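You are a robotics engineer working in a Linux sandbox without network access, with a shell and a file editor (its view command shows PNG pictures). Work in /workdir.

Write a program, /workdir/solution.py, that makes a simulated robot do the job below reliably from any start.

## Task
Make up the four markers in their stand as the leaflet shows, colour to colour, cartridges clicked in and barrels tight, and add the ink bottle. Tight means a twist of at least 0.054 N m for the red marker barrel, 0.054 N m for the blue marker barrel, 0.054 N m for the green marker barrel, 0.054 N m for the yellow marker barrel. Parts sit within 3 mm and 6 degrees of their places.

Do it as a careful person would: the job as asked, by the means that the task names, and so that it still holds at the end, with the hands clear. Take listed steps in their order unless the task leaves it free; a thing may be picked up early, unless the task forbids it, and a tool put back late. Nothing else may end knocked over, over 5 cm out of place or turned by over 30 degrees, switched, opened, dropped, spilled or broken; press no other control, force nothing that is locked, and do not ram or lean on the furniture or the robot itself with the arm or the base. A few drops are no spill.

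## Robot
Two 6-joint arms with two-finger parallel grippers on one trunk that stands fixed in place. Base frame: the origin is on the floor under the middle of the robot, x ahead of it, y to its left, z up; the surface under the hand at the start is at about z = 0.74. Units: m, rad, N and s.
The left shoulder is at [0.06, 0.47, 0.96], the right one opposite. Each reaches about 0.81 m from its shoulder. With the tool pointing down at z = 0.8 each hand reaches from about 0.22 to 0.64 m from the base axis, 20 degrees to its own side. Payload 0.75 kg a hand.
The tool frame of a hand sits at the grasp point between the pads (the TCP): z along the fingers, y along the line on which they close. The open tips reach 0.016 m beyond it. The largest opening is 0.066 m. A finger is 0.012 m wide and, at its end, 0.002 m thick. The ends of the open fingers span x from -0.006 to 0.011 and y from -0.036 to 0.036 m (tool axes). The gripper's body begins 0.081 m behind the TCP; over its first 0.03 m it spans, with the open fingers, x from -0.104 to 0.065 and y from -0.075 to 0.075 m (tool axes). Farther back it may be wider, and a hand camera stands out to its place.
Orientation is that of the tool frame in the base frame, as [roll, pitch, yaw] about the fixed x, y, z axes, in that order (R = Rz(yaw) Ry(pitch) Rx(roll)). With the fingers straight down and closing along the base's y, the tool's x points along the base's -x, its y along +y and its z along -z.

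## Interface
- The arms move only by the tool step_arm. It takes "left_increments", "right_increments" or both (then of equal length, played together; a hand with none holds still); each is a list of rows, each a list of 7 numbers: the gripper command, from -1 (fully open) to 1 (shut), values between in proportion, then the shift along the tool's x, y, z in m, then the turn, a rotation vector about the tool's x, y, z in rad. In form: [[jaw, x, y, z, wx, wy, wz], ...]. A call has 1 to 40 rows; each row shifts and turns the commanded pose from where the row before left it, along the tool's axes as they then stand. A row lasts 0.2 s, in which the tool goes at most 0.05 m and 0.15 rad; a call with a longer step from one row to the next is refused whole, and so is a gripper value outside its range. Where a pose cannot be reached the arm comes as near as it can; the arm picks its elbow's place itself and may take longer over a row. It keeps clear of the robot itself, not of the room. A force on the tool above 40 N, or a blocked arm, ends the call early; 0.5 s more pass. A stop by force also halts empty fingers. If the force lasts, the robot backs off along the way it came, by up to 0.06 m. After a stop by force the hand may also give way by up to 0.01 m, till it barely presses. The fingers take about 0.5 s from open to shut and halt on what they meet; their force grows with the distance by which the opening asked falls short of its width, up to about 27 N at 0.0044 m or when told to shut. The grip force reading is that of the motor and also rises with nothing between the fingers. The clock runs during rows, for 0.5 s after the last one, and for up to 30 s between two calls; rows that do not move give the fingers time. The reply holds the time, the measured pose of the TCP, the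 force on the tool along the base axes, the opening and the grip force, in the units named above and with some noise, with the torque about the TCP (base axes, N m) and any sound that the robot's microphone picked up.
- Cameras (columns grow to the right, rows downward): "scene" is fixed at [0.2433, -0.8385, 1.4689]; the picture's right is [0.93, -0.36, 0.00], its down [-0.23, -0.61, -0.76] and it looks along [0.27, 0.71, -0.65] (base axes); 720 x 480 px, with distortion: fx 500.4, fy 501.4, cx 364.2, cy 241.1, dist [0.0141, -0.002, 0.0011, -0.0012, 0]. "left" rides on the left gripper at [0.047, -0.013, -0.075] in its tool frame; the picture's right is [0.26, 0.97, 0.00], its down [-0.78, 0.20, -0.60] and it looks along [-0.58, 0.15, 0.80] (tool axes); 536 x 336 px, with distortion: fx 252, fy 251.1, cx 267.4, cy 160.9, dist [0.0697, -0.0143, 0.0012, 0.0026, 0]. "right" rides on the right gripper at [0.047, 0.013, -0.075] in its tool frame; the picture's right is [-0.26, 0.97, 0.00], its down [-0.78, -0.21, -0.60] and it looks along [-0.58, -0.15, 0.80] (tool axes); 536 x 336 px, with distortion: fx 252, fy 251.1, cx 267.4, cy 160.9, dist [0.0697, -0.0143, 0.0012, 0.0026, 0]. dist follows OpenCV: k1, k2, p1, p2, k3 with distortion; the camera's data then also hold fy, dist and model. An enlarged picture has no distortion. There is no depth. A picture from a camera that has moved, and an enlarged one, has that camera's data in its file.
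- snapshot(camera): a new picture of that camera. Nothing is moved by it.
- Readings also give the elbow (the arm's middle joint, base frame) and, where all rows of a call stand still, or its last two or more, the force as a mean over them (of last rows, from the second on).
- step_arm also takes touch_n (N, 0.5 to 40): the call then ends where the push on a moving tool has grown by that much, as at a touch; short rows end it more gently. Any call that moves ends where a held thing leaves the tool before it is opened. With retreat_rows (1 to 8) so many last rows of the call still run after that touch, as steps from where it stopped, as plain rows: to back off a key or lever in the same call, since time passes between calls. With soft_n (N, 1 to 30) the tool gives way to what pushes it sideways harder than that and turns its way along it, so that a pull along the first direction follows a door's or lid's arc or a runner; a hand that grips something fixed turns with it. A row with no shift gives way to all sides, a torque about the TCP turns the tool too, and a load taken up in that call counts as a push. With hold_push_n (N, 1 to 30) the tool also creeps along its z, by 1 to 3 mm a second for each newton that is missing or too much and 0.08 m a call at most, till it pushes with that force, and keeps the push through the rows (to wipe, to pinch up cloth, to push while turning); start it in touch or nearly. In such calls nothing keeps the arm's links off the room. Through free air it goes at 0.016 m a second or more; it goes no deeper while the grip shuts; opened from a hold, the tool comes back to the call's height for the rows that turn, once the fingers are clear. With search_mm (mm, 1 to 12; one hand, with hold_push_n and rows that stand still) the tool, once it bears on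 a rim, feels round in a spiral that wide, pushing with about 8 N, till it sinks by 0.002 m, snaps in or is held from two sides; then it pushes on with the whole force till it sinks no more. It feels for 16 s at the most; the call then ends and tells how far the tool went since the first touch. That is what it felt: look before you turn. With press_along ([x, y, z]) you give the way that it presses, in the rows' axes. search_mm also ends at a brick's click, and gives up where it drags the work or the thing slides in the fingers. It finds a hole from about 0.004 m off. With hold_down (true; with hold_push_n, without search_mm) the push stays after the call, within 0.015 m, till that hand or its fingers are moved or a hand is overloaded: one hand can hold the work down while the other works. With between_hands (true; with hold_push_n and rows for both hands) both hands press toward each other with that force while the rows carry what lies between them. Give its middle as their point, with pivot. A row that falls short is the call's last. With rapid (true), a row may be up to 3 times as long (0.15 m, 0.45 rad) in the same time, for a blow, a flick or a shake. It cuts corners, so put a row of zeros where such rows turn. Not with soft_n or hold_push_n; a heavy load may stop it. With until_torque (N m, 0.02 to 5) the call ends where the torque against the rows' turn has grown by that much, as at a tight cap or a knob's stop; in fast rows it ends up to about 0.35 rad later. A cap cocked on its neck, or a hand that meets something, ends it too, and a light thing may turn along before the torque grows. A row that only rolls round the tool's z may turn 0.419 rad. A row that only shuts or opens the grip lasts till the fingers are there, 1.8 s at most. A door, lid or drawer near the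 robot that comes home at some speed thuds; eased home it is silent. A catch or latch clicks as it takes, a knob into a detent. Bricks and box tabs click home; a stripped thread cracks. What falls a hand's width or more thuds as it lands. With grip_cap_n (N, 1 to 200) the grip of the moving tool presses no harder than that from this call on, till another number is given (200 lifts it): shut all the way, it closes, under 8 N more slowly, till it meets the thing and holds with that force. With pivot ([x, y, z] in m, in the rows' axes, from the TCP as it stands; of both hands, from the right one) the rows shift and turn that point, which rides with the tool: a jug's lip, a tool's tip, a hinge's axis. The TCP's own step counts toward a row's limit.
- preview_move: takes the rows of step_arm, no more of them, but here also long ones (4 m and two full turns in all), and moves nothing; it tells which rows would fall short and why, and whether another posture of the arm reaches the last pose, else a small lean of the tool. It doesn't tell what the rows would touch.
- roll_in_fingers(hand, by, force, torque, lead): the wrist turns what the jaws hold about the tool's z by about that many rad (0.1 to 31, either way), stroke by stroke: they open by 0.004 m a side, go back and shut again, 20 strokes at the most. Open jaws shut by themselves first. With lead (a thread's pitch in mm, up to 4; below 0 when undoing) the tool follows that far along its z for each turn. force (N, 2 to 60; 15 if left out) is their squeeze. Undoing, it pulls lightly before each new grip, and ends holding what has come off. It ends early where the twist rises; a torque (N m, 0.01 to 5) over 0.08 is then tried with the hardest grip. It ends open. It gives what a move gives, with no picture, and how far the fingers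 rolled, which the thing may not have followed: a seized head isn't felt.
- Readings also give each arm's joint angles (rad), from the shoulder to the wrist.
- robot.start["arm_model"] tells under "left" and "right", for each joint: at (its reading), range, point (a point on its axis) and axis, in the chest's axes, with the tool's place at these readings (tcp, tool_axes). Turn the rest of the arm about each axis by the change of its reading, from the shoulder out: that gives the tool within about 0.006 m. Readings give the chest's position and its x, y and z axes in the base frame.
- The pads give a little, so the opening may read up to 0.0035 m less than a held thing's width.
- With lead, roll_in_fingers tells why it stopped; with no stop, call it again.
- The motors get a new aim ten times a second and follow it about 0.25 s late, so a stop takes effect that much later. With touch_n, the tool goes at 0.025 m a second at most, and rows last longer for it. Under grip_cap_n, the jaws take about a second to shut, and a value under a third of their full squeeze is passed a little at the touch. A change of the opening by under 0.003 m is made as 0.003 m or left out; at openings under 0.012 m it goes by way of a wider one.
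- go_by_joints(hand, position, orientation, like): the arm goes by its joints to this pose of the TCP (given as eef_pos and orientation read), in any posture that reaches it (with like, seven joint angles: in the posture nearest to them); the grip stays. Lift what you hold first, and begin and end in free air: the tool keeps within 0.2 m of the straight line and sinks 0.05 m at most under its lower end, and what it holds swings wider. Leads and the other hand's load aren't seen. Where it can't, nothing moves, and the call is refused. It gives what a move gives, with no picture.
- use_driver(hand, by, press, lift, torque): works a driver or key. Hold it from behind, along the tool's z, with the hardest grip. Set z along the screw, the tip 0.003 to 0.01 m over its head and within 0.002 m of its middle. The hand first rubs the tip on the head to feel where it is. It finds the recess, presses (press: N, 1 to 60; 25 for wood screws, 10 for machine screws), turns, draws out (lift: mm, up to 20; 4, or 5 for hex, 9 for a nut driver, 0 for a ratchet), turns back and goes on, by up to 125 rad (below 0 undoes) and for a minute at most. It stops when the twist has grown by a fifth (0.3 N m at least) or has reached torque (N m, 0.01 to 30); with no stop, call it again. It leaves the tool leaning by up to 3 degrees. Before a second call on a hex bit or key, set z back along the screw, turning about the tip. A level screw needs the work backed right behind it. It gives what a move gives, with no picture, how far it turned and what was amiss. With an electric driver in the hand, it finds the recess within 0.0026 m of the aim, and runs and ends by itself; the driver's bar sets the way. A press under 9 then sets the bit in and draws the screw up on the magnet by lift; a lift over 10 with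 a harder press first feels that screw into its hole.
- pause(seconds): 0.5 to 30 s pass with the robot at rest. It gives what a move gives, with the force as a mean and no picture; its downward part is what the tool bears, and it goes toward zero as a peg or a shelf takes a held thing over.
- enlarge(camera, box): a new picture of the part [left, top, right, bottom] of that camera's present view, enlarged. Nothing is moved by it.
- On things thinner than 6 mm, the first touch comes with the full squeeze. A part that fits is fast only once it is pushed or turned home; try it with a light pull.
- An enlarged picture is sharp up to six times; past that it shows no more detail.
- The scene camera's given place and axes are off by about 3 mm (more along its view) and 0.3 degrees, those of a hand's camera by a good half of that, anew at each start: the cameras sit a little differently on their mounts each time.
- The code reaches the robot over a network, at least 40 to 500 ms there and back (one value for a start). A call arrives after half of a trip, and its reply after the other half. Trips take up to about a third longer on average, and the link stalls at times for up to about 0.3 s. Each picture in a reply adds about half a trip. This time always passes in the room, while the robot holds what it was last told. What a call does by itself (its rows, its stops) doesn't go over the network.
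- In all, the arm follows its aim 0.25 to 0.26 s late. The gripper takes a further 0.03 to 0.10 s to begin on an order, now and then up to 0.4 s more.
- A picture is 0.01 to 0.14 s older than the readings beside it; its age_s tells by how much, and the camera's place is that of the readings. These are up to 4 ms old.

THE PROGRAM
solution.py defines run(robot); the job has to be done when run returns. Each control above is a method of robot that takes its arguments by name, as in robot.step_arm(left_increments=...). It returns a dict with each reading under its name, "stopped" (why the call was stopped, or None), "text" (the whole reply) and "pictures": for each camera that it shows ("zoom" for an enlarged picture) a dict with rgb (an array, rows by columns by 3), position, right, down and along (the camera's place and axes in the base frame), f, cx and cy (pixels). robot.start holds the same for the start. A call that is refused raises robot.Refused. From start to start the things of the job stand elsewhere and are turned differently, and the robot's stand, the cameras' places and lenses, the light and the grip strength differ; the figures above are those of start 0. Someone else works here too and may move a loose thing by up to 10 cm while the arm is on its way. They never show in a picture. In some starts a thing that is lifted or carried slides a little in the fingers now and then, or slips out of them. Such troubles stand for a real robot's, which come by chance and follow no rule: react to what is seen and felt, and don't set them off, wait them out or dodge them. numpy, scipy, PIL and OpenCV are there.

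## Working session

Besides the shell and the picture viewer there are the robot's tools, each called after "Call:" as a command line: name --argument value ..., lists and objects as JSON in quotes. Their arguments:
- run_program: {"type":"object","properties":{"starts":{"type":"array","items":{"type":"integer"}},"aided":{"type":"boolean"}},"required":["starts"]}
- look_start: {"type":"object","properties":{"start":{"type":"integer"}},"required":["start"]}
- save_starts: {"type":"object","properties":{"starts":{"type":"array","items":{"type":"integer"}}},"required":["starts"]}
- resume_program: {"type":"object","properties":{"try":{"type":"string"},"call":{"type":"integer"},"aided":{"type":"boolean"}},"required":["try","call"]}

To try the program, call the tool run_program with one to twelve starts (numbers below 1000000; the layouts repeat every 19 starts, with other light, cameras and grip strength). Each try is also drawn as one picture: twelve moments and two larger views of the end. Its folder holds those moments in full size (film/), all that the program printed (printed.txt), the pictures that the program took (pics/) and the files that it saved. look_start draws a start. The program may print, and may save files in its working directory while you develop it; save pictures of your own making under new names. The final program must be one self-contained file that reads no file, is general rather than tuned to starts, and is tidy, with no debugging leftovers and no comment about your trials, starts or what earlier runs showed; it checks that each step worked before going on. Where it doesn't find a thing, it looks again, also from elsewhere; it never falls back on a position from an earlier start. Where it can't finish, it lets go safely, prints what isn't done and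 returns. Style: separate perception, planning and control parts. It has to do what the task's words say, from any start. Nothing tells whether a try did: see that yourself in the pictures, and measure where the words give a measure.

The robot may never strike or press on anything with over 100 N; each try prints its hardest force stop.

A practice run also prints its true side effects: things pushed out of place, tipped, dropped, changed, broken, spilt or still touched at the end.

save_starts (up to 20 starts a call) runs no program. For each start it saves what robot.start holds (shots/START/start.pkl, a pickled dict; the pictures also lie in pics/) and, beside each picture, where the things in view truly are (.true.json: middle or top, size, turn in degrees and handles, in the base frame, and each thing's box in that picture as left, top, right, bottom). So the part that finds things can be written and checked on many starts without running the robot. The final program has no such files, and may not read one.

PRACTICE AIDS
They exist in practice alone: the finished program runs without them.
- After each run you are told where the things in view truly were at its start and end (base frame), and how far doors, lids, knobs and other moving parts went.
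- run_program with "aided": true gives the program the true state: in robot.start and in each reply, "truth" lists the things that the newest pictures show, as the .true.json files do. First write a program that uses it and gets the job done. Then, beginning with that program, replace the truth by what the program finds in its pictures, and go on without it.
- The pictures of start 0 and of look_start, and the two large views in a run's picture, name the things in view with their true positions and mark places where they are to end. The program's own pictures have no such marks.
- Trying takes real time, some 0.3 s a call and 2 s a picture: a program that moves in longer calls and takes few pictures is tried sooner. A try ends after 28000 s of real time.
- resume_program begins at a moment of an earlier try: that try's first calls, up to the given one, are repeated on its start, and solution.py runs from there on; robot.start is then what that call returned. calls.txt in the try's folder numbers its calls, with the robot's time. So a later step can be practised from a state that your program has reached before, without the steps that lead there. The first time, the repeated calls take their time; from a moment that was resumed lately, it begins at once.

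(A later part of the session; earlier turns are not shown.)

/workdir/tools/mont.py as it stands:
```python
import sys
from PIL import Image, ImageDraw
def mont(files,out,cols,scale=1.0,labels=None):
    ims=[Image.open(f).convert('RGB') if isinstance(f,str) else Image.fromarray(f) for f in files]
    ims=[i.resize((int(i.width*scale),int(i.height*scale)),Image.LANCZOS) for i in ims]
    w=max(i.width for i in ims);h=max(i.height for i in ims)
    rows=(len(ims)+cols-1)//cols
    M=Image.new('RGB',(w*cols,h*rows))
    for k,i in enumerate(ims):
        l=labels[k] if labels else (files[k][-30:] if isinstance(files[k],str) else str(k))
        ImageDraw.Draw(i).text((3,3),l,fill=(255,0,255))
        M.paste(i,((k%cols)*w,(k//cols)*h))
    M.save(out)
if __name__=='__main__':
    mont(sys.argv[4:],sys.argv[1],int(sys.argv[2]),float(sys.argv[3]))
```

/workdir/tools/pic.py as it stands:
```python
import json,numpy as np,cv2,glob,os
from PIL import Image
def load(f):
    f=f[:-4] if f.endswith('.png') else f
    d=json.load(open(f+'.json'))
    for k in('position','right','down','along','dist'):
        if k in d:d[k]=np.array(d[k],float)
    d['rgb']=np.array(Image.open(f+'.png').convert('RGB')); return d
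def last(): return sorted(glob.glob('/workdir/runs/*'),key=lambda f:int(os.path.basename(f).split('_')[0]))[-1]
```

```bash
cd /workdir && cat src/d_find.py src/e_calib.py
```

```text
# ======================================================================
# Perception: finding the things in pictures
# ======================================================================

TABLE_Z = 0.740
STAND_TOP = TABLE_Z + STAND_HEIGHT
BOARD_TOP = TABLE_Z + BOARD_HEIGHT
LOOSE = np.array([0.05, 0.05, 0.05, 0.3, 0.3, 0.3])


def material_map(view, material):
    if material not in view.maps:
        view.maps[material] = likeness(cv2.GaussianBlur(view.rgb, (0, 0), 0.7), material, view.white) * (1 - view.hidden)
    return view.maps[material]


def patches(view, material, least=5):
    """Pixel lists of the connected patches of a material, the largest first."""
    mask = material_map(view, material) > 0.5
    count, labels, stats, _ = cv2.connectedComponentsWithStats(mask.astype(np.uint8))
    order = [k for k in np.argsort(-stats[:, cv2.CC_STAT_AREA]) if k and stats[k, cv2.CC_STAT_AREA] >= least]
    return [np.argwhere(labels == k)[:, ::-1].astype(float) for k in order[:12]]


def surface_score(view, points, material):
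    """Mean likeness of the picture to a material at some points; those out of sight count as unlike."""
    pixels = view.pixels(points)
    return float(np.mean(view.sample(pixels, material_map(view, material)) * view.inside(pixels)))


def find_stand(view, filled=()):
    """The stand's best fit in a picture, found by its row of coloured labels, or None."""
    eye = view.frame[:3, 3]
    spots = {colour: [view.on_plane(patch.mean(0), STAND_TOP) for patch in patches(view, colour)] for colour in COLOURS}
    wood = np.array([[x, y, 0] for x in np.linspace(-0.13, 0.13, 6) for y in (-0.012, 0.03)])
    guesses = []
    for first, second in itertools.combinations(COLOURS, 2):
        for a, b in itertools.product(spots[first], spots[second]):
            scale = (SOCKET_X[second] - SOCKET_X[first]) / (norm(b - a) + 1e-9)
            if 0.75 < scale < 1.35:
                T = pose(rot(EZ * heading(b - a)), eye + (a - eye) * scale) @ shift(-SOCKET_X[first], -LABEL_Y)
                score = sum(surface_score(view, apply(T, [[x, LABEL_Y, 0]]), colour) for colour, x in SOCKET_X.items())
                guesses.append((score * surface_score(view, apply(T, wood), "wood"), T))
    guesses.sort(key=lambda guess: -guess[0])
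    fits = [fit_outline([view], lambda e: stand_outline(e, filled), T, LOOSE, (12, 8, 5, 3, 2))
            for score, T in guesses[:3] if score > 0.5]
    fits = [fit for fit in fits if fit.support > 0.5 and fit.count > 80 and fit.T[2, 2] > 0.95]
    return max(fits, key=lambda fit: fit.support * fit.count, default=None)


def lying(centre, azimuth, shape):
    """Pose of a part that lies with its middle at `centre` and its top end toward an azimuth."""
    up = flat(azimuth)
    return pose(np.column_stack([np.cross(EZ, up), EZ, up]), centre - up * shape.length / 2)


def slide_outline(view, outline, T, reach):
    """Slide a posed outline over the picture to where its materials lie inside it and not outside.

    Returns the score (up to 1) and the pose, moved level.
    """
    points, tangents, inward, materials, weights, _ = outline.arrays()
    points, origin = apply(T, points), T[:3, 3]
    pixels = view.pixels(points)
    along = unit(view.pixels(points + 1e-4 * tangents @ T[:3, :3].T) - pixels)
    normals = np.column_stack([-along[:, 1], along[:, 0]])
    normals *= np.sign(np.sum(normals * (view.pixels(points + 1e-4 * inward @ T[:3, :3].T) - pixels), 1))[:, None]
    per_metre = view.focal[0] / norm(origin - view.frame[:3, 3])
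    steps = np.arange(-reach, reach + 1e-6, 0.0015) * per_metre
    slides = np.stack(np.meshgrid(steps, steps), -1).reshape(-1, 1, 2)
    weights = weights * np.where(materials == "white", 0.3, 1.0)
    score = np.zeros(len(slides))
    for material in set(materials) - {"shade"}:
        rows, image = materials == material, material_map(view, material)
        for sign in (1, -1):
            probes = slides + pixels[rows] + sign * max(0.0014 * per_metre, 1.8) * normals[rows]
            score += sign * (view.sample(probes, image) * view.inside(probes)) @ weights[rows]
    best = np.argmax(score)
    middle = points.mean(0)
    move = view.on_plane(view.pixels(middle) + slides[best, 0], middle[2]) - middle
    return score[best] / (np.sum(weights) + 1e-9), pose(p=move) @ T


def resting_poses(shape, view, pixel, floors):
    """The ways a part may stand or lie on the given floors so that its coloured middle shows at a pixel."""
    middle = 0.6 * shape.length if shape in (NIB, CARTRIDGE) else 0.45 * shape.length
    for floor in floors:
        if shape is not NIB:
            yield pose(p=view.on_plane(pixel, floor + middle) - EZ * middle)
        if shape is not COLLAR:
            centre = view.on_plane(pixel, floor + shape.radius)
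            for azimuth in np.arange(24) * math.pi / 12:
                yield lying(centre - flat(azimuth) * (middle - shape.length / 2), azimuth, shape)


def seen_span(shape, T):
    """The heights of a loose part that show: a standing cartridge has its foot in a collar."""
    return (COLLAR.length + 0.002 if shape is CARTRIDGE and T[2, 2] > 0.8 else -1.0), 1.0


def fit_part(views, shape, colour, T, spread=(0.004, 0.003, 0.1), reach=0.004, span=None):
    """Fit a part near a pose; `spread` gives the doubt of its level place, of its height and of its lean."""
    span = seen_span(shape, T) if span is None else span
    pixels = reach * max(view.focal[0] / norm(view.frame[:3, 3] - T[:3, 3]) for view in views)
    shifts = np.sqrt(np.square(T[:3, :3]).T @ np.square([spread[0], spread[0], spread[1]]))
    return fit_outline(views, lambda eye: shape.outline(eye, colour, span), T, [*shifts, *[spread[2]] * 3],
                       np.maximum(np.array([1.0, 0.5, 0.25, 0.0]) * pixels, [4, 3, 3, 2]))


def find_parts(view, shape, colour, floors=(BOARD_TOP - 0.003,), allowed=lambda point: True):
    """Fits of all parts of one kind and colour in a picture, the best first."""
    material = {BOTTLE: "dark", COLLAR: "wood"}.get(shape, colour)
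    eye, fits = view.frame[:3, 3], []
    for patch in patches(view, material):
        pixel = patch.mean(0)
        place = view.on_plane(pixel, floors[0] + shape.radius)
        area = len(patch) * (norm(place - eye) / view.focal[0]) ** 2 / (2 * shape.radius * shape.length)
        if not (0.08 < area < 5 and allowed(place)):
            continue
        guesses = sorted((slide_outline(view, shape.outline(apply(inv(T), eye), colour, seen_span(shape, T)), T, 0.015)
                          for T in resting_poses(shape, view, pixel, floors)), key=lambda guess: -guess[0])
        for score, T in guesses[:3]:
            if score > max(0.3, 0.75 * guesses[0][0]):
                fit = fit_part([view], shape, colour, T, (0.01, 0.004, 0.12))
                fit.score = score * fit.support
                if fit.support > 0.45 and fit.count > 15:
                    fits.append(fit)
    distinct = []
    for fit in sorted(fits, key=lambda fit: -fit.score):
        middle = EZ * shape.length / 2
        if all(norm(apply(fit.T, middle) - apply(other.T, middle)) > 0.015 for other in distinct):
            distinct.append(fit)
    return distinct


def find_board(views, side):
    """The best fit of the parts board on one side (1 for left), or None."""
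    points = np.vstack([np.zeros((0, 3))] + [view.on_plane(patch[::7], BOARD_TOP) for view in views
                                             for patch in patches(view, "mat", 400)])
    points = points[(np.abs(points[:, 0] - 0.46) < 0.3) & (np.abs(points[:, 1] - side * 0.35) < 0.45)]
    if len(points) < 100:
        return None
    cells = np.zeros((90, 120), np.float32)
    corner = np.array([0.01, side * 0.35 - 0.6, BOARD_TOP])
    cells[tuple(((points - corner)[:, :2] / 0.01).astype(int).T)] = 1
    guesses = []
    for yaw in np.radians(np.arange(-40, 41, 5)):
        grid = np.abs((np.stack(np.mgrid[-22:23, -22:23], -1) * 0.01) @ rot(EZ * yaw)[:2, :2])
        score = cv2.filter2D(cells, -1, np.all(grid < BOARD_HALF, -1).astype(np.float32), borderType=cv2.BORDER_CONSTANT)
        middle = np.argwhere(score > score.max() - 0.5).mean(0)
        guesses.append((score.max(), pose(rot(EZ * yaw), corner + np.append(middle + 0.5, 0) * 0.01)))
    fits = [fit_outline(views, board_outline, T, [0.03, 0.03, 0.003, 0.01, 0.01, 0.15], (20, 10, 5, 3))
            for _, T in sorted(guesses, key=lambda guess: -guess[0])[:3]]
    best = max(fits, key=lambda fit: fit.count)
    return best if best.support > 0.35 else None


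# ======================================================================
# Perception: the arms' errors, from sightings of the stand
# ======================================================================


def stand_pose(place):
    return pose(rot(EZ * place[2]), [place[0], place[1], STAND_TOP])


def place_of(T):
    return np.array([T[0, 3], T[1, 3], heading(T[:3, 0])])


class Sighting:
    """The stand as one hand saw it: its pose in the tool frame, and how far to trust that."""

    def __init__(self, kinematics, view, fit):
        self.kin, self.joints = kinematics, view.joints
        self.seen = inv(view.tool) @ fit.T
        lever = np.eye(6)
        lever[:3, 3:] = np.cross(inv(self.seen)[:3, 3], np.eye(3)).T
        wobble = lever @ np.diag(np.square([0.0003] * 3 + [0.002] * 3)) @ lever.T
        floor = np.diag(np.square([0.0003] * 3 + [0.004, 0.002, 0.001]))
        self.whiten = np.linalg.inv(np.linalg.cholesky(2 * fit.covariance + wobble + floor))

    def stand(self):
        return self.kin.forward(self.joints) @ self.seen

    def misfit(self, place):
        return self.whiten @ untwist(inv(self.stand()) @ stand_pose(place))


ERROR_SPREAD = np.array([0.015] * 3 + [0.05] * 3 + [0.004] * 3 + [0.008] * 3 + [0.0015] * 3 + [0.004] * 3)


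def calibrate(groups):
    """Set the arms' errors so that in each group of sightings the stand lies level at one place; returns the places."""
    arms = list({id(s.kin): s.kin for group in groups for s in group}.values())
    count = len(ERROR_SPREAD) * len(arms)

    def residuals(x):
        errors = x[:count].reshape(len(arms), -1)
        for kin, error in zip(arms, errors):
            kin.set_errors(error.copy())
        return np.concatenate([s.misfit(place) for group, place in zip(groups, x[count:].reshape(-1, 3)) for s in group]
                              + list(errors / ERROR_SPREAD))

    x = np.concatenate([kin.errors for kin in arms] + [place_of(group[-1].stand()) for group in groups])
    x = least_squares(residuals, x, loss="soft_l1", f_scale=2.0, x_scale=0.01, max_nfev=15, ftol=1e-3).x
    residuals(x)
    return x[count:].reshape(-1, 3)


def camera_mount(views, given_mount):
    """The camera's true pose on the hand, from where the wide open fingers show in its pictures."""
    local = [copy.copy(view) for view in views]
    for view in local:
        view.frame, view.hidden = given_mount, np.zeros_like(view.hidden)
    fit = fit_outline(local, lambda eye: finger_outline(eye, FULL_OPENING), np.eye(4), [0.002] * 3 + [0.003] * 3,
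                      (10, 6, 3, 2))
    return inv(fit.T) @ given_mount
```

```bash
cd /workdir && cat src/f_control.py exp/base2.py exp/e11.py tools/dev.py
```

```text
# ======================================================================
# Control: one arm, with its joints' friction and zero errors made up for
# ======================================================================

FULL_OPENING = 0.066
STIFFNESS = np.array([43.0, 265.0, 227.0, 10.0, 37.0, 10.0])   # N m per rad
JOINT_STEP = np.array([0.07, 0.07, 0.09, 0.14, 0.14, 0.14])    # rad per row in free air
STILL = [0.0] * 6


class Link:
    """The robot's controls, with the newest readings and the sounds heard kept at hand."""

    def __init__(self, robot):
        self.robot, self.state, self.heard = robot, robot.start, ""

    def call(self, control, **arguments):
        try:
            reply = getattr(self.robot, control)(**arguments)
        except self.robot.Refused as refusal:
            raise Trouble(f"{control} was refused ({refusal})") from refusal
        if "time_s" in reply:
            self.state = reply
        return reply


class Arm:
    """Moves one hand. All poses are true ones: the readings, corrected by the arm's calibration."""

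    def __init__(self, link, name, kinematics):
        self.link, self.name, self.kin = link, name, kinematics
        self.given_mount = inv(self.read_pose()) @ View(link.state["pictures"][name]).frame
        self.mount = self.given_mount
        self.white = None
        self.jaw = -1.0
        self.sense = np.ones(6)
        self.aim, self.aim_known = self.read_joints(), False

    # ---- readings

    def reading(self, key):
        return self.link.state[f"{self.name}_{key}"]

    def read_pose(self):
        return pose(Rotation.from_euler("xyz", self.reading("orientation")).as_matrix(), self.reading("eef_pos"))

    def read_joints(self, read=None):
        """The coarse joint readings, sharpened by the finer reading of the tool's pose."""
        q = np.array(self.reading("joint angles"), float)[[0, 1, 3, 4, 5, 6]]
        model, read = self.kin.nominal(q), self.read_pose() if read is None else read
        scale = np.array([1e4] * 3 + [2e3] * 3)
        gap = np.concatenate([read[:3, 3] - model[:3, 3], rotvec(read[:3, :3] @ model[:3, :3].T)]) * scale
        J = self.kin.jacobian(q, true=False) * scale[:, None]
        return q + np.linalg.solve(J.T @ J + np.eye(6) * 1e6, J.T @ gap)

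    @property
    def joints(self):
        return self.read_joints()

    @property
    def tool(self):
        return self.kin.forward(self.joints)

    @property
    def opening(self):
        return float(self.reading("gripper_width"))

    def look(self, at=None, zoom=1.0):
        """A picture of the hand's camera, enlarged about the points `at` if they are given."""
        if at is None:
            picture = self.link.call("snapshot", camera=self.name)["pictures"][self.name]
        else:
            whole = View(self.link.robot.start["pictures"][self.name])
            whole.frame = self.tool @ self.mount
            pixels = whole.pixels(np.reshape(at, (-1, 3)))
            size = whole.size / np.clip(min(zoom, *(whole.size / (np.ptp(pixels, axis=0) + 1e-6))), 1.0, 6.0)
            corner = np.clip((pixels.min(0) + pixels.max(0) - size) / 2, 0, whole.size - size)
            box = [int(value) for value in (*corner, *(corner + size))]
            picture = self.link.call("enlarge", camera=self.name, box=box)["pictures"]["zoom"]
        view = View(picture)
        view.joints = self.read_joints(view.frame @ inv(self.given_mount))
        view.tool = self.kin.forward(view.joints)
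        view.frame = view.tool @ self.mount
        view.hidden = finger_mask(view, view.tool, self.opening)
        view.white = white_of(view) if self.white is None else self.white
        return view

    # ---- joint motion

    def friction(self, q):
        """Middle and half width of the band by which each joint's aim leads its reading."""
        load = self.kin.shoulder_load(q)
        return (np.array([0, -1 - 2.7 * load, -7.5, 0, 0, 0]) / 1000,
                np.array([2.0, 10 + 1.4 * abs(load), 7.5, 3.2, 4.0, 3.0]) / 1000)

    def lead(self, q, sense):
        middle, half = self.friction(q)
        return middle + half * sense

    def send(self, aims, rest=1, **options):
        """Play joint aims as rows, then rest. Returns whether the rows ran to their end."""
        rows, last, planned = [], self.kin.nominal(self.aim), self.aim
        for aim in aims:
            step = untwist(inv(last) @ self.kin.nominal(aim))
            parts = int(max(norm(step[:3]) / 0.046, norm(step[3:]) / 0.142)) + 1
            for k in range(1, parts + 1):
                following = self.kin.nominal(planned + (aim - planned) * k / parts)
                rows.append(untwist(inv(last) @ following).tolist())
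                last = following
            planned = aim
        rows = [[self.jaw] + row for row in rows + [STILL] * rest]
        for first in range(0, len(rows), 40):
            reply = self.link.call("step_arm", **{f"{self.name}_increments": rows[first:first + 40]}, **options)
            if reply["stopped"] or "out of reach" in reply["text"]:
                self.lose_aim()
                return False
        self.aim = planned
        return True

    def lose_aim(self):
        """After a stop the commanded pose is only known to lie near the measured one."""
        self.aim, self.aim_known = self.read_joints(), False

    def reset_aim(self):
        """In free air, set the commanded pose to a known one where the hand stands."""
        self.sense = np.zeros(6)
        aim = self.read_joints() + self.lead(self.joints, self.sense)
        T = self.kin.nominal(aim)
        self.link.call("go_by_joints", hand=self.name, position=T[:3, 3].tolist(), like=np.insert(aim, 2, 0).tolist(),
                       orientation=Rotation.from_matrix(T[:3, :3]).as_euler("xyz").tolist())
        self.aim, self.aim_known = aim, True

    def follow(self, path, rest=1, **options):
        """Run through joint angles, each joint's aim leading by its friction."""
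        start, sense = self.joints, self.sense
        offset = self.aim - self.read_joints() - self.lead(start, sense)
        aims, anchor = [], start
        for q in path:
            moved = np.abs(q - anchor) > 0.0005
            sense, anchor = np.where(moved, np.sign(q - anchor), sense), np.where(moved, q, anchor)
            if self.aim_known:
                offset = offset * np.where((sense != self.sense) | (np.abs(q - start) > 0.03), 0.0, 1.0)
            aims.append(q + self.lead(q, sense) + offset)
        self.sense = sense
        return self.send(aims, rest, **options)

    def swing(self, *stations):
        """Go through free air by straight lines in the joints' angles."""
        if not self.aim_known:
            self.reset_aim()
        path = [self.joints]
        for q in stations:
            here, count = path[-1], int(np.abs((q - path[-1]) / JOINT_STEP).max()) + 1
            path += [here + (q - here) * k / count for k in range(1, count + 1)]
        if not self.follow(path[1:]):
            raise Trouble(f"the {self.name} arm was stopped on its way")

    def glide(self, goal, step=0.02, **options):
        """Move the tool along a straight line."""
        return self.follow(self.kin.line(self.tool, goal, step), **options)

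    def settle(self, goal, point=(0.0, 0.0, 0.0), tolerance=(0.0008, 0.0008, 0.0015), turn=0.02, tries=5):
        """Nudge the joints that serve best until a point of the tool is at its goal. Returns what is left."""
        scale = 1 / np.concatenate([tolerance, np.full(3, turn)])
        for attempt in range(tries + 1):
            q = self.joints
            T = self.kin.forward(q)
            gap = np.concatenate([apply(goal, point) - apply(T, point), rotvec(goal[:3, :3] @ T[:3, :3].T)])
            if max(norm(gap[:2] * scale[:2]), abs(gap[2] * scale[2]), norm(gap[3:]) / turn) < 1 or attempt == tries:
                return gap[:3]
            J = self.kin.jacobian(q, point) * scale[:, None]
            step = best_nudge(J, gap * scale, self.sense, self.friction(q)[1])
            sense = np.where(step != 0, np.sign(step), self.sense)
            self.send([self.aim + step + 0.8 * (self.lead(q, sense) - self.lead(q, self.sense))])
            self.sense = sense

    def grip(self, opening, rest=1, **options):
        self.jaw = float(np.clip(1 - 2 * opening / FULL_OPENING, -1, 1))
        return self.send([], rest, **options)


def best_nudge(J, gap, sense, band):
    """The joint steps that close a gap best, given that each joint moved, and more so one reversed, lands unsurely."""
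    best, lowest = np.zeros(6), math.inf
    for used in itertools.product((False, True), repeat=6):
        used = np.array(used)
        if used.any():
            step = np.zeros(6)
            step[used] = np.linalg.solve(J[:, used].T @ J[:, used] + np.eye(used.sum()) * 400, J[:, used].T @ gap)
            unsure = used * (0.0015 + 0.2 * band * (step * sense < 0))
            cost = np.sum((J @ step - gap) ** 2) + np.sum((J * unsure) ** 2)
            if cost < lowest:
                best, lowest = step, cost
    return best

import pickle
np.set_printoptions(precision=4,suppress=True,linewidth=200)
_Link=Link
class Link(_Link):
    def __init__(s,robot): super().__init__(robot);s.truth={};s.n=0;s.note(robot.start);s.views=[]
    def note(s,r):
        for t in (r.get('truth') or []): s.truth[t['name']]=t
    def call(s,n,**k):
        r=super().call(n,**k);s.note(r)
        if n not in('snapshot','enlarge'): s.n+=1
        for key in r:
            if 'reach' in key or 'sound' in key or 'stopped in' in key or 'hear' in key: print('   !',key,r[key])
        return r
def mm(T): return (untwist(T)*[1000,1000,1000,57.3,57.3,57.3]).round(1)
def show(a,tag,goal=None):
    T=a.tool
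    print(tag,a.link.state['time_s'],T[:3,3],'' if goal is None else ('err',((T[:3,3]-goal[:3,3])*1000).round(1).tolist(),round(float(np.degrees(norm(rotvec(T[:3,:3].T@goal[:3,:3])))),2)),'lag',((a.aim-a.read_joints()-a.friction(a.joints)[0])*1000).round(0),'F',a.reading('force'),a.reading('ft_torque'),'w',a.opening,a.reading('gripper_force'))
def keep(k,tag,v,**x):
    w=copy.copy(v);w.rgb=w.rgb.astype(np.uint8);w.maps={};w.hidden=None if w.hidden is None else w.hidden.astype(np.uint8)
    k.views.append((tag,w.__dict__,x));pickle.dump(k.views[-1],open(f'view_{len(k.views):03d}_{tag}.pkl','wb'))
def camera_over(a,target,R,d,px=(0,-.25)):
    axis=R@a.mount[:3,:3]@unit([px[0],px[1],1])
    return pose(R,target-d*axis-R@a.mount[:3,3])
def setup(robot):
    k=Link(robot)
    A={h:Arm(k,h,Kinematics(robot.start['arm_model'][h],np.array([0,0,.96]))) for h in('left','right')}
    return k,A
def park(a):
    s=np.sign(a.kin.shoulder[1]);a.swing(a.kin.inverse(pose(pointing(0),[.33,s*.42,1.0])))
def calib(k,a,S,n=7,seed=0):
    rng=np.random.default_rng(seed);G=[];V=[];C=[]
    for i in range(3000):
        az=heading(S[:3,3]-a.kin.shoulder)
        R=pointing(az+rng.uniform(-1.2,1.2),rng.uniform(0,.7),rng.uniform(-2.5,2.5))
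        T=camera_over(a,S[:3,3],R,rng.uniform(.2,.36));q=a.kin.inverse(T,.15)
        if q is None or T[2,3]<.88 or T[0,3]>.52 or abs(q[3])>1.7 or (T@a.mount)[2,3]-.78<.6*norm((T@a.mount-S)[:3,3]): continue
        C.append(q)
    C=np.array(C);pick=[C[np.argmin(np.abs(C-a.joints).max(1))]]
    while len(pick)<n: pick.append(C[np.argmax(np.min([np.linalg.norm((C-p)*[2,2,2,1,1,.7],axis=1) for p in pick],0))])
    while pick:
        q=pick.pop(int(np.argmin([np.abs(p-a.joints).max() for p in pick])))
        a.swing(q);v=a.look();V.append(v)
    a.mount=camera_mount(V,a.given_mount);a.white=np.median([v.white for v in V],0)
    for v in V:
        v.frame=v.tool@a.mount;v.white=a.white;v.maps={};f=find_stand(v)
        if f: G.append(Sighting(a.kin,v,f))
        else: keep(k,'nostand',v)
    print(a.name,len(C),'mount',mm(inv(a.given_mount)@a.mount),'white',a.white)
    return G
def prepare(robot,hands='LR'):
    k,A=setup(robot);L,R=A['left'],A['right']
    t=k.truth['marker stand'];S=stand_pose([*t['centre'][:2],np.radians(t['yaw'])]);G=[]
    park(L)
    if 'R' in hands: G+=calib(k,R,S)
    park(R)
    if 'L' in hands: G+=calib(k,L,S);park(L)
    P=calibrate([G]);print('stand',P,'true',place_of(S),[round(norm(s.misfit(P[0]))/2.45,1) for s in G])
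    for a in(L,R): print(np.degrees(a.kin.errors[:6]).round(1),(a.kin.errors[6:]*1000).round(1))
    return k,L,R,stand_pose(P[0])
def eye_at(a,target,az,elev,d,roll=0.,px=(0,-.3)):
    """tool pose whose camera looks at target along azimuth az, elev below horizontal"""
    want=flat(az)*math.cos(elev)-EZ*math.sin(elev);R0=pointing(az,0,roll)
    R=turn_between(R0@a.mount[:3,:3]@unit([px[0],px[1],1]),want)@R0
    return camera_over(a,np.array(target),R,d,px)
def run(robot):
    k,L,R,S=prepare(robot)
    for a,s in((L,1),(R,-1)):
        for y,dx in((.2,0),(.4,0)):
            T=eye_at(a,[.44,s*y,.748],0,1.2,.36,px=(0,-.15));a.swing(a.kin.inverse(T));keep(k,'survey',a.look(),truth=dict(k.truth))
        park(a)
    for t,v,x in k.views: x['truth']=dict(k.truth)
    pickle.dump(k.truth,open('truth.pkl','wb'))
import sys,pickle,glob,os
sys.path.insert(0,'/workdir/tools')
from pic import load,last,Image
from mont import mont
from truth import truth
import numpy as np
np.set_printoptions(precision=4,suppress=True,linewidth=200)
for _f in sorted(glob.glob('/workdir/src/[a-z]_*.py')): exec(compile(open(_f).read(),_f,'exec'))
def rpose(r,h): return pose(Rotation.from_euler('xyz',r[h+'_orientation']).as_matrix(),r[h+'_eef_pos'])
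def rq(r,h): return np.array(r[h+'_joint angles'])[[0,1,3,4,5,6]]
def draw(view,shape,T,reach=3,scale=1):
    im=cv2.resize(view.rgb.astype(np.uint8),None,fx=scale,fy=scale,interpolation=cv2.INTER_CUBIC)
    m=measure_outline(view,shape,T,reach)
    if m is None: return im
    for p,n,o,q in zip(m['pixels'],m['normals'],m['offsets'],m['quality']):
        c=(0,255,0) if q>.2 and abs(o)<1 else (255,255,0) if q>.2 else (255,0,255)
        x=(p+.5)*scale-.5; cv2.circle(im,(int(round(x[0]*8)),int(round(x[1]*8))),6,c,-1,shift=3)
    return im
def groups(view,shape,T,reach=3,acc=None):
    m=measure_outline(view,shape,T,reach)
    mm=1000*np.linalg.norm(apply(inv(view.frame)@T,m['points']),axis=1)/view.focal[0]
    out={}
    for t in sorted(set(m['tags'])):
        k=(m['tags']==t)&(m['quality']>.2)
        if k.sum()>1:
            out[t]=round(float(np.median(m['offsets'][k]*mm[k])),2)
            if acc is not None: acc.setdefault(t,[]).append(out[t])
    return out
def getview(f):
    tag,d,x=pickle.load(open(f,'rb'));v=View.__new__(View);v.__dict__.update(d);v.rgb=v.rgb.astype(np.float32)
    if v.hidden is not None: v.hidden=v.hidden.astype(np.float32)
    v.maps={};v.tag=tag;v.x=x;v.file=f;return v
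def views(pat='',run=None):
    run=last() if run is None else (run if '/' in str(run) else glob.glob(f'/workdir/runs/{run}*')[0])
    return [getview(f) for f in sorted(glob.glob(f'{run}/view_*{pat}*.pkl'))]
def u8(v): return v.rgb.astype(np.uint8)
def rectify(v,o,u,w,ur,wr,k,grid=10,gamma=1):
    U,W=np.meshgrid(np.arange(ur[0],ur[1],1/k),np.arange(wr[1],wr[0],-1/k))
    P=np.asarray(o)+U[...,None]*np.asarray(u)/1000+W[...,None]*np.asarray(w)/1000
    im=(255*(v.sample(v.pixels(P))/255)**gamma).astype(np.uint8).copy();g=im.copy()
    for a in range(int(np.ceil(ur[0]/grid))*grid,ur[1],grid):
        x=int((a-ur[0])*k);cv2.line(g,(x,0),(x,9999),(255,0,255),1);cv2.putText(im,str(a),(x+1,10),0,.33,(255,0,255))
    for a in range(int(np.ceil(wr[0]/grid))*grid,wr[1],grid):
        y=int((wr[1]-a)*k);cv2.line(g,(0,y),(9999,y),(255,0,255),1);cv2.putText(im,str(a),(0,y-1),0,.33,(255,0,255))
    return cv2.addWeighted(im,.72,g,.28,0)
```

```bash
cd /workdir && cat tools/lay.py tools/t2.py tools/truth.py; python3 tools/lay.py; ls runs runs/015_start1 runs/015_start1/pics | head -80; cat shots/0/pics/*scene*.true.json | head -c 3500
```

```text
exec(open('/workdir/tools/dev.py').read())
SL,SR=np.array([.06,.47]),np.array([.06,-.47])
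for s in range(19):
    t=truth(s);S=t['marker stand'];c=np.array(S['centre'][:2]);u=flat(np.radians(S['yaw']))[:2]
    P=[c+u*x for x in(-.104,-.052,0,.052,.106)]
    print(s,'stand',c,S['yaw'],'L',[round(norm(p-SL),2) for p in P],'R',[round(norm(p-SR),2) for p in P], 'boards',[t[k]['centre'][:2] for k in('parts board L','parts board R') if k in t])
    print('    nibs',[(t[k]['centre'][0],t[k]['centre'][1],int(t[k]['yaw'])) for c in COLOURS for k in [c+' nib unit'] if k in t],'cart',[t[k]['centre'][:2] for c in COLOURS for k in [c+' ink cartridge'] if k in t][:4])
exec(open('/workdir/tools/dev.py').read())
V=views(run='014');acc={};ims=[]
def true_pose(t,K):
    c=np.array(t['centre'])
    if t['tilt']>45:
        z=-flat(np.radians(t['yaw']+90));x=np.cross(EZ,z);return pose(np.column_stack([x,np.cross(z,x),z]),c-z*K.length/2)
    return pose(p=c-EZ*K.length/2)
for v in V[:27]:
    t=v.x['truth'];K=[k for k in(NIB,CARTRIDGE,BARREL,BOTTLE) if k.kind in t['name']][0];c=t['name'].split()[0]
    T=true_pose(t,K);sh=lambda e:K.outline(e,c,(.021 if K is CARTRIDGE else -1,1))
    f=fit_outline([v],sh,T,[.004,.004,.004,.05,.05,.1],(25,12,6,3,2))
    g=groups(v,sh,f.T,3,acc.setdefault(K.kind,{}))
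    print(v.tag,((apply(f.T,[0,0,K.length/2])-t['centre'])*1000).round(1),round(np.degrees(angle_between(f.T[:3,2],T[:3,2])),1),round(f.support,2),f.count,round(f.rms,2),(np.sqrt(np.diag(f.covariance))*1000).round(1))
    ims.append(draw(v,sh,f.T))
for k,a in acc.items(): print(k,{t:(round(float(np.median(x)),2),len(x)) for t,x in a.items()})
mont([ims[i] for i in(0,1,5,12,13,19,24,25,26)],'v/a.png',3,1)
import json,numpy as np
def truth(s):
    d={}
    for c in ['scene','left','right']:
        for t in json.load(open(f'/workdir/shots/{s}/pics/000_{c}.true.json'))['things']:
            n=t['name']
            if n=='parts board': n+=' L' if t['centre'][1]>0 else ' R'
            d[n]=t
    return d
0 stand [ 0.543 -0.091] -55.0 L [0.64, 0.69, 0.74, 0.79, 0.85] R [0.63, 0.62, 0.61, 0.61, 0.62] boards [[0.506, 0.205]]
    nibs [(0.335, 0.198, 1), (0.473, 0.161, -107), (0.474, 0.299, 130), (0.331, 0.254, -17)] cart [[0.561, 0.174], [0.561, 0.29], [0.561, 0.116], [0.561, 0.232]]
1 stand [0.489 0.055] 7.0 L [0.54, 0.57, 0.6, 0.63, 0.67] R [0.61, 0.64, 0.68, 0.72, 0.76] boards [[0.506, 0.355], [0.507, -0.322]]
    nibs [(0.412, 0.44, 45), (0.325, 0.358, 106), (0.452, 0.365, -179), (0.374, 0.369, -7)] cart [[0.561, 0.324], [0.561, 0.44], [0.561, 0.266], [0.561, 0.382]]
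2 stand [0.412 0.002] -51.0 L [0.48, 0.53, 0.59, 0.64, 0.69] R [0.62, 0.6, 0.59, 0.58, 0.57] boards [[0.405, 0.296], [0.432, -0.348]]
    nibs [(0.398, 0.31, 87), (0.345, 0.276, -128), (0.281, 0.271, -118), (0.39, 0.265, 153)] cart [[0.459, 0.263], [0.462, 0.379], [0.457, 0.205], [0.46, 0.321]]
3 stand [ 0.475 -0.081] 23.0 L [0.67, 0.68, 0.69, 0.7, 0.72] R [0.47, 0.52, 0.57, 0.62, 0.67] boards [[0.456, 0.305], [0.469, -0.356]]
    nibs [(0.444, 0.258, -108), (0.322, 0.278, -125), (0.308, 0.227, 117), (0.366, 0.273, 64)] cart [[0.511, 0.274], [0.511, 0.39], [0.511, 0.216], [0.511, 0.332]]
4 stand [ 0.481 -0.139] 172.0 L [0.81, 0.78, 0.74, 0.71, 0.67] R [0.61, 0.57, 0.54, 0.5, 0.47] boards [[0.457, 0.205], [0.469, -0.44]]
    nibs [(0.334, 0.166, 162), (0.376, 0.27, -18), (0.414, 0.246, -81)] cart [[0.514, 0.179], [0.504, 0.295], [0.519, 0.122], [0.509, 0.237]]
5 stand [ 0.538 -0.026] -157.0 L [0.73, 0.71, 0.69, 0.67, 0.66] R [0.75, 0.7, 0.65, 0.6, 0.55] boards [[0.509, 0.246], [0.514, -0.377]]
    nibs [(0.438, 0.308, 2), (0.398, 0.2, 106), (0.467, 0.236, -119), (0.392, 0.257, -9)] cart [[0.566, 0.219], [0.558, 0.335], [0.57, 0.161], [0.562, 0.277]]
6 stand [ 0.514 -0.006] 45.0 L [0.67, 0.66, 0.66, 0.66, 0.66] R [0.55, 0.6, 0.65, 0.7, 0.76] boards [[0.506, 0.305], [0.496, -0.312]]
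    nibs [(0.432, 0.233, 73), (0.441, 0.377, 157), (0.477, 0.299, -105), (0.406, 0.328, -165)] cart [[0.561, 0.274], [0.561, 0.39], [0.561, 0.216], [0.561, 0.332]]
7 stand [ 0.471 -0.164] 93.0 L [0.85, 0.8, 0.76, 0.71, 0.67] R [0.46, 0.49, 0.51, 0.54, 0.58] boards [[0.507, 0.149], [0.497, -0.512]]
    nibs [(0.358, 0.22, -113), (0.432, 0.058, 22), (0.354, 0.087, 150), (0.364, 0.166, 176)] cart [[0.564, 0.122], [0.556, 0.238], [0.569, 0.064], [0.56, 0.18]]
8 stand [ 0.477 -0.058] -62.0 L [0.57, 0.62, 0.67, 0.72, 0.78] R [0.62, 0.6, 0.59, 0.57, 0.57] boards [[0.456, 0.255]]
    nibs [(0.439, 0.285, -103), (0.444, 0.228, -13), (0.33, 0.274, 41), (0.344, 0.231, -57)] cart [[0.511, 0.224], [0.511, 0.34], [0.511, 0.166], [0.511, 0.282]]
9 stand [ 0.456 -0.075] -28.0 L [0.58, 0.63, 0.67, 0.72, 0.77] R [0.54, 0.55, 0.56, 0.58, 0.6] boards [[0.455, 0.257], [0.452, -0.415]]
    nibs [(0.315, 0.264, 87), (0.439, 0.213, -24), (0.436, 0.277, 37), (0.319, 0.223, -176)] cart [[0.511, 0.228], [0.507, 0.344], [0.514, 0.17], [0.509, 0.286]]
10 stand [ 0.405 -0.015] 66.0 L [0.65, 0.62, 0.6, 0.57, 0.55] R [0.47, 0.52, 0.57, 0.62, 0.67] boards [[0.456, 0.286], [0.454, -0.385]]
    nibs [(0.401, 0.368, -37), (0.393, 0.308, -4), (0.356, 0.247, 108), (0.354, 0.305, 102)] cart [[0.511, 0.255], [0.512, 0.371], [0.51, 0.197], [0.511, 0.313]]
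11 stand [ 0.55  -0.042] -110.0 L [0.67, 0.69, 0.71, 0.73, 0.76] R [0.74, 0.7, 0.65, 0.61, 0.56] boards [[0.452, 0.253]]
    nibs [(0.371, 0.232, -160), (0.377, 0.322, -16), (0.403, 0.269, 11), (0.322, 0.25, -128)] cart [[0.506, 0.221], [0.508, 0.337], [0.505, 0.163], [0.507, 0.279]]
12 stand [ 0.587 -0.179] 99.0 L [0.93, 0.88, 0.84, 0.79, 0.75] R [0.57, 0.59, 0.6, 0.62, 0.65] boards [[0.455, 0.155], [0.471, -0.503]]
    nibs [(0.338, 0.095, -58), (0.385, 0.093, 179), (0.417, 0.173, 154), (0.262, 0.179, -18)] cart [[0.509, 0.123], [0.513, 0.238], [0.507, 0.065], [0.511, 0.18]]
13 stand [ 0.517 -0.082] -33.0 L [0.62, 0.67, 0.72, 0.77, 0.82] R [0.58, 0.59, 0.6, 0.62, 0.64] boards [[0.509, 0.245], [0.519, -0.4]]
    nibs [(0.354, 0.172, 72), (0.488, 0.294, -79), (0.362, 0.26, -66)] cart [[0.562, 0.211], [0.569, 0.326], [0.566, 0.268]]
14 stand [0.453 0.041] -16.0 L [0.5, 0.54, 0.58, 0.63, 0.67] R [0.61, 0.63, 0.64, 0.67, 0.69] boards [[0.406, 0.341], [0.418, -0.32]]
    nibs [(0.358, 0.374, -39), (0.321, 0.383, 95), (0.264, 0.354, -171), (0.297, 0.304, 53)] cart [[0.464, 0.318], [0.449, 0.433], [0.472, 0.26], [0.457, 0.375]]
15 stand [ 0.557 -0.127] -95.0 L [0.71, 0.74, 0.78, 0.81, 0.86] R [0.67, 0.64, 0.6, 0.57, 0.54] boards [[0.454, 0.21], [0.475, -0.473]]
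    nibs [(0.303, 0.233, -54), (0.447, 0.233, -56), (0.287, 0.192, 59), (0.349, 0.243, 178)] cart [[0.508, 0.176], [0.513, 0.292], [0.506, 0.118], [0.51, 0.234]]
16 stand [ 0.519 -0.049] 80.0 L [0.76, 0.73, 0.69, 0.66, 0.63] R [0.54, 0.58, 0.62, 0.66, 0.71] boards [[0.455, 0.255], [0.458, -0.364]]
    nibs [(0.419, 0.193, -88), (0.393, 0.28, 140), (0.28, 0.231, -16), (0.343, 0.23, -45)] cart [[0.511, 0.225], [0.508, 0.341], [0.512, 0.167], [0.51, 0.283]]
17 stand [0.506 0.02 ] 2.0 L [0.57, 0.6, 0.63, 0.67, 0.71] R [0.59, 0.63, 0.66, 0.7, 0.74] boards [[0.509, 0.349], [0.521, -0.276]]
    nibs [(0.426, 0.266, -164), (0.434, 0.327, -118), (0.357, 0.445, -47), (0.503, 0.389, -37)] cart [[0.564, 0.318], [0.565, 0.434], [0.563, 0.26], [0.564, 0.376]]
18 stand [ 0.514 -0.019] 73.0 L [0.73, 0.69, 0.67, 0.64, 0.62] R [0.55, 0.59, 0.64, 0.69, 0.74] boards [[0.409, 0.291], [0.399, -0.354]]
    nibs [(0.339, 0.241, -110), (0.39, 0.371, 65), (0.337, 0.277, 33), (0.335, 0.347, 28)] cart [[0.464, 0.259], [0.465, 0.375], [0.463, 0.201], [0.464, 0.317]]
runs:
002_start9
003_start9
004_start9
005_start14
005_start7
006_start12
007_start12
008_start0
008_start1
008_start2
009_start0
010_start0
011_start0
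011_start10
011_start2
012_start4
013_start4
014_start10
015_start1
015_start12
015_start7

runs/015_start1:
calls.txt
film
film.png
pics
printed.txt
solution.py
truth.pkl
view_001_survey.pkl
view_002_survey.pkl
view_003_survey.pkl
view_004_survey.pkl

runs/015_start1/pics:
000_left.json
000_left.png
000_right.json
000_right.png
000_scene.json
000_scene.png
006_right.json
006_right.png
008_right.json
008_right.png
011_right.json
011_right.png
013_right.json
013_right.png
017_right.json
017_right.png
020_right.json
020_right.png
022_right.json
022_right.png
027_left.json
027_left.png
030_left.json
030_left.png
032_left.json
032_left.png
035_left.json
035_left.png
037_left.json
037_left.png
041_left.json
041_left.png
043_left.json
043_left.png
047_left.json
047_left.png
050_left.json
050_left.png
053_right.json
053_right.png
056_right.json
056_right.png
{"time_s": 0.0, "things": [{"name": "marker stand", "centre": [0.543, -0.091, 0.76], "size": [0.276, 0.09, 0.04], "yaw": -55.0, "tilt": 0, "foot_top_z": [0.74, 0.78], "box": [306, 206, 437, 290]}, {"name": "red nib unit", "centre": [0.335, 0.198, 0.748], "size": [0.019, 0.016, 0.051], "yaw": 1.0, "tilt": 90, "foot_top_z": [0.736, 0.761], "box": [243, 189, 253, 204]}, {"name": "blue nib unit", "centre": [0.473, 0.161, 0.756], "size": [0.019, 0.016, 0.051], "yaw": -107.0, "tilt": 90, "foot_top_z": [0.748, 0.764], "box": [295, 185, 317, 194]}, {"name": "green nib unit", "centre": [0.474, 0.299, 0.756], "size": [0.019, 0.016, 0.051], "yaw": 130.0, "tilt": 90, "foot_top_z": [0.748, 0.764], "box": [286, 155, 300, 166]}, {"name": "yellow nib unit", "centre": [0.331, 0.254, 0.748], "size": [0.019, 0.016, 0.051], "yaw": -17.0, "tilt": 90, "foot_top_z": [0.736, 0.76], "box": [237, 180, 245, 192]}, {"name": "ink bottle", "centre": [0.383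, -0.433, 0.779], "size": [0.036, 0.036, 0.063], "yaw": -154.0, "tilt": 0, "foot_top_z": [0.748, 0.811], "box": [342, 380, 366, 419]}, {"name": "red ink cartridge", "centre": [0.561, 0.174, 0.779], "size": [0.01, 0.01, 0.062], "yaw": -90.0, "tilt": 0, "foot_top_z": [0.748, 0.81], "box": [335, 160, 340, 177]}, {"name": "red marker barrel", "centre": [0.527, -0.506, 0.789], "size": [0.019, 0.019, 0.082], "yaw": -89.0, "tilt": 0, "foot_top_z": [0.748, 0.83], "box": [452, 383, 471, 424]}, {"name": "blue ink cartridge", "centre": [0.561, 0.29, 0.779], "size": [0.01, 0.01, 0.062], "yaw": -90.0, "tilt": 0, "foot_top_z": [0.748, 0.81], "box": [321, 139, 326, 155]}, {"name": "blue marker barrel", "centre": [0.525, -0.416, 0.789], "size": [0.019, 0.019, 0.082], "yaw": -89.0, "tilt": 0, "foot_top_z": [0.748, 0.83], "box": [425, 337, 442, 378]}, {"name": "green ink cartridge", "centre": [0.561, 0.116, 0.779], "size": [0.01, 0.01, 0.062], "yaw": -90.0, "tilt": 0, "foot_top_z": [0.748, 0.81], "box": [343, 173, 348, 190]}, {"name": "green marker barrel", "centre": [0.44, -0.418, 0.789], "size": [0.019, 0.019, 0.082], "yaw": -89.0, "tilt": 0, "foot_top_z": [0.748, 0.83], "box": [379, 354, 392, 395]}, {"name": "yellow ink cartridge", "centre": [0.561, 0.232, 0.779], "size": [0.01, 0.01, 0.062], "yaw": -90.0, "tilt": 0, "foot_top_z": [0.748, 0.81], "box": [328, 149, 333, 166]}, {"name": "yellow marker barrel", "centre": [0.442, -0.508, 0.789], "size": [0.019, 0.019, 0.082], "yaw": -89.0, "tilt": 0, "foot_top_z": [0.748, 0.83], "box": [402, 403, 419, 444]}, {"name": "parts board", "centre": [0.506, 0.205, 0.753], "size": [0.26, 0.32, 0.027], "yaw": -90.0, "tilt": 0, "foot_top_z": [0.74, 0.767], "box": [249, 145, 392, 227]}]}
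```

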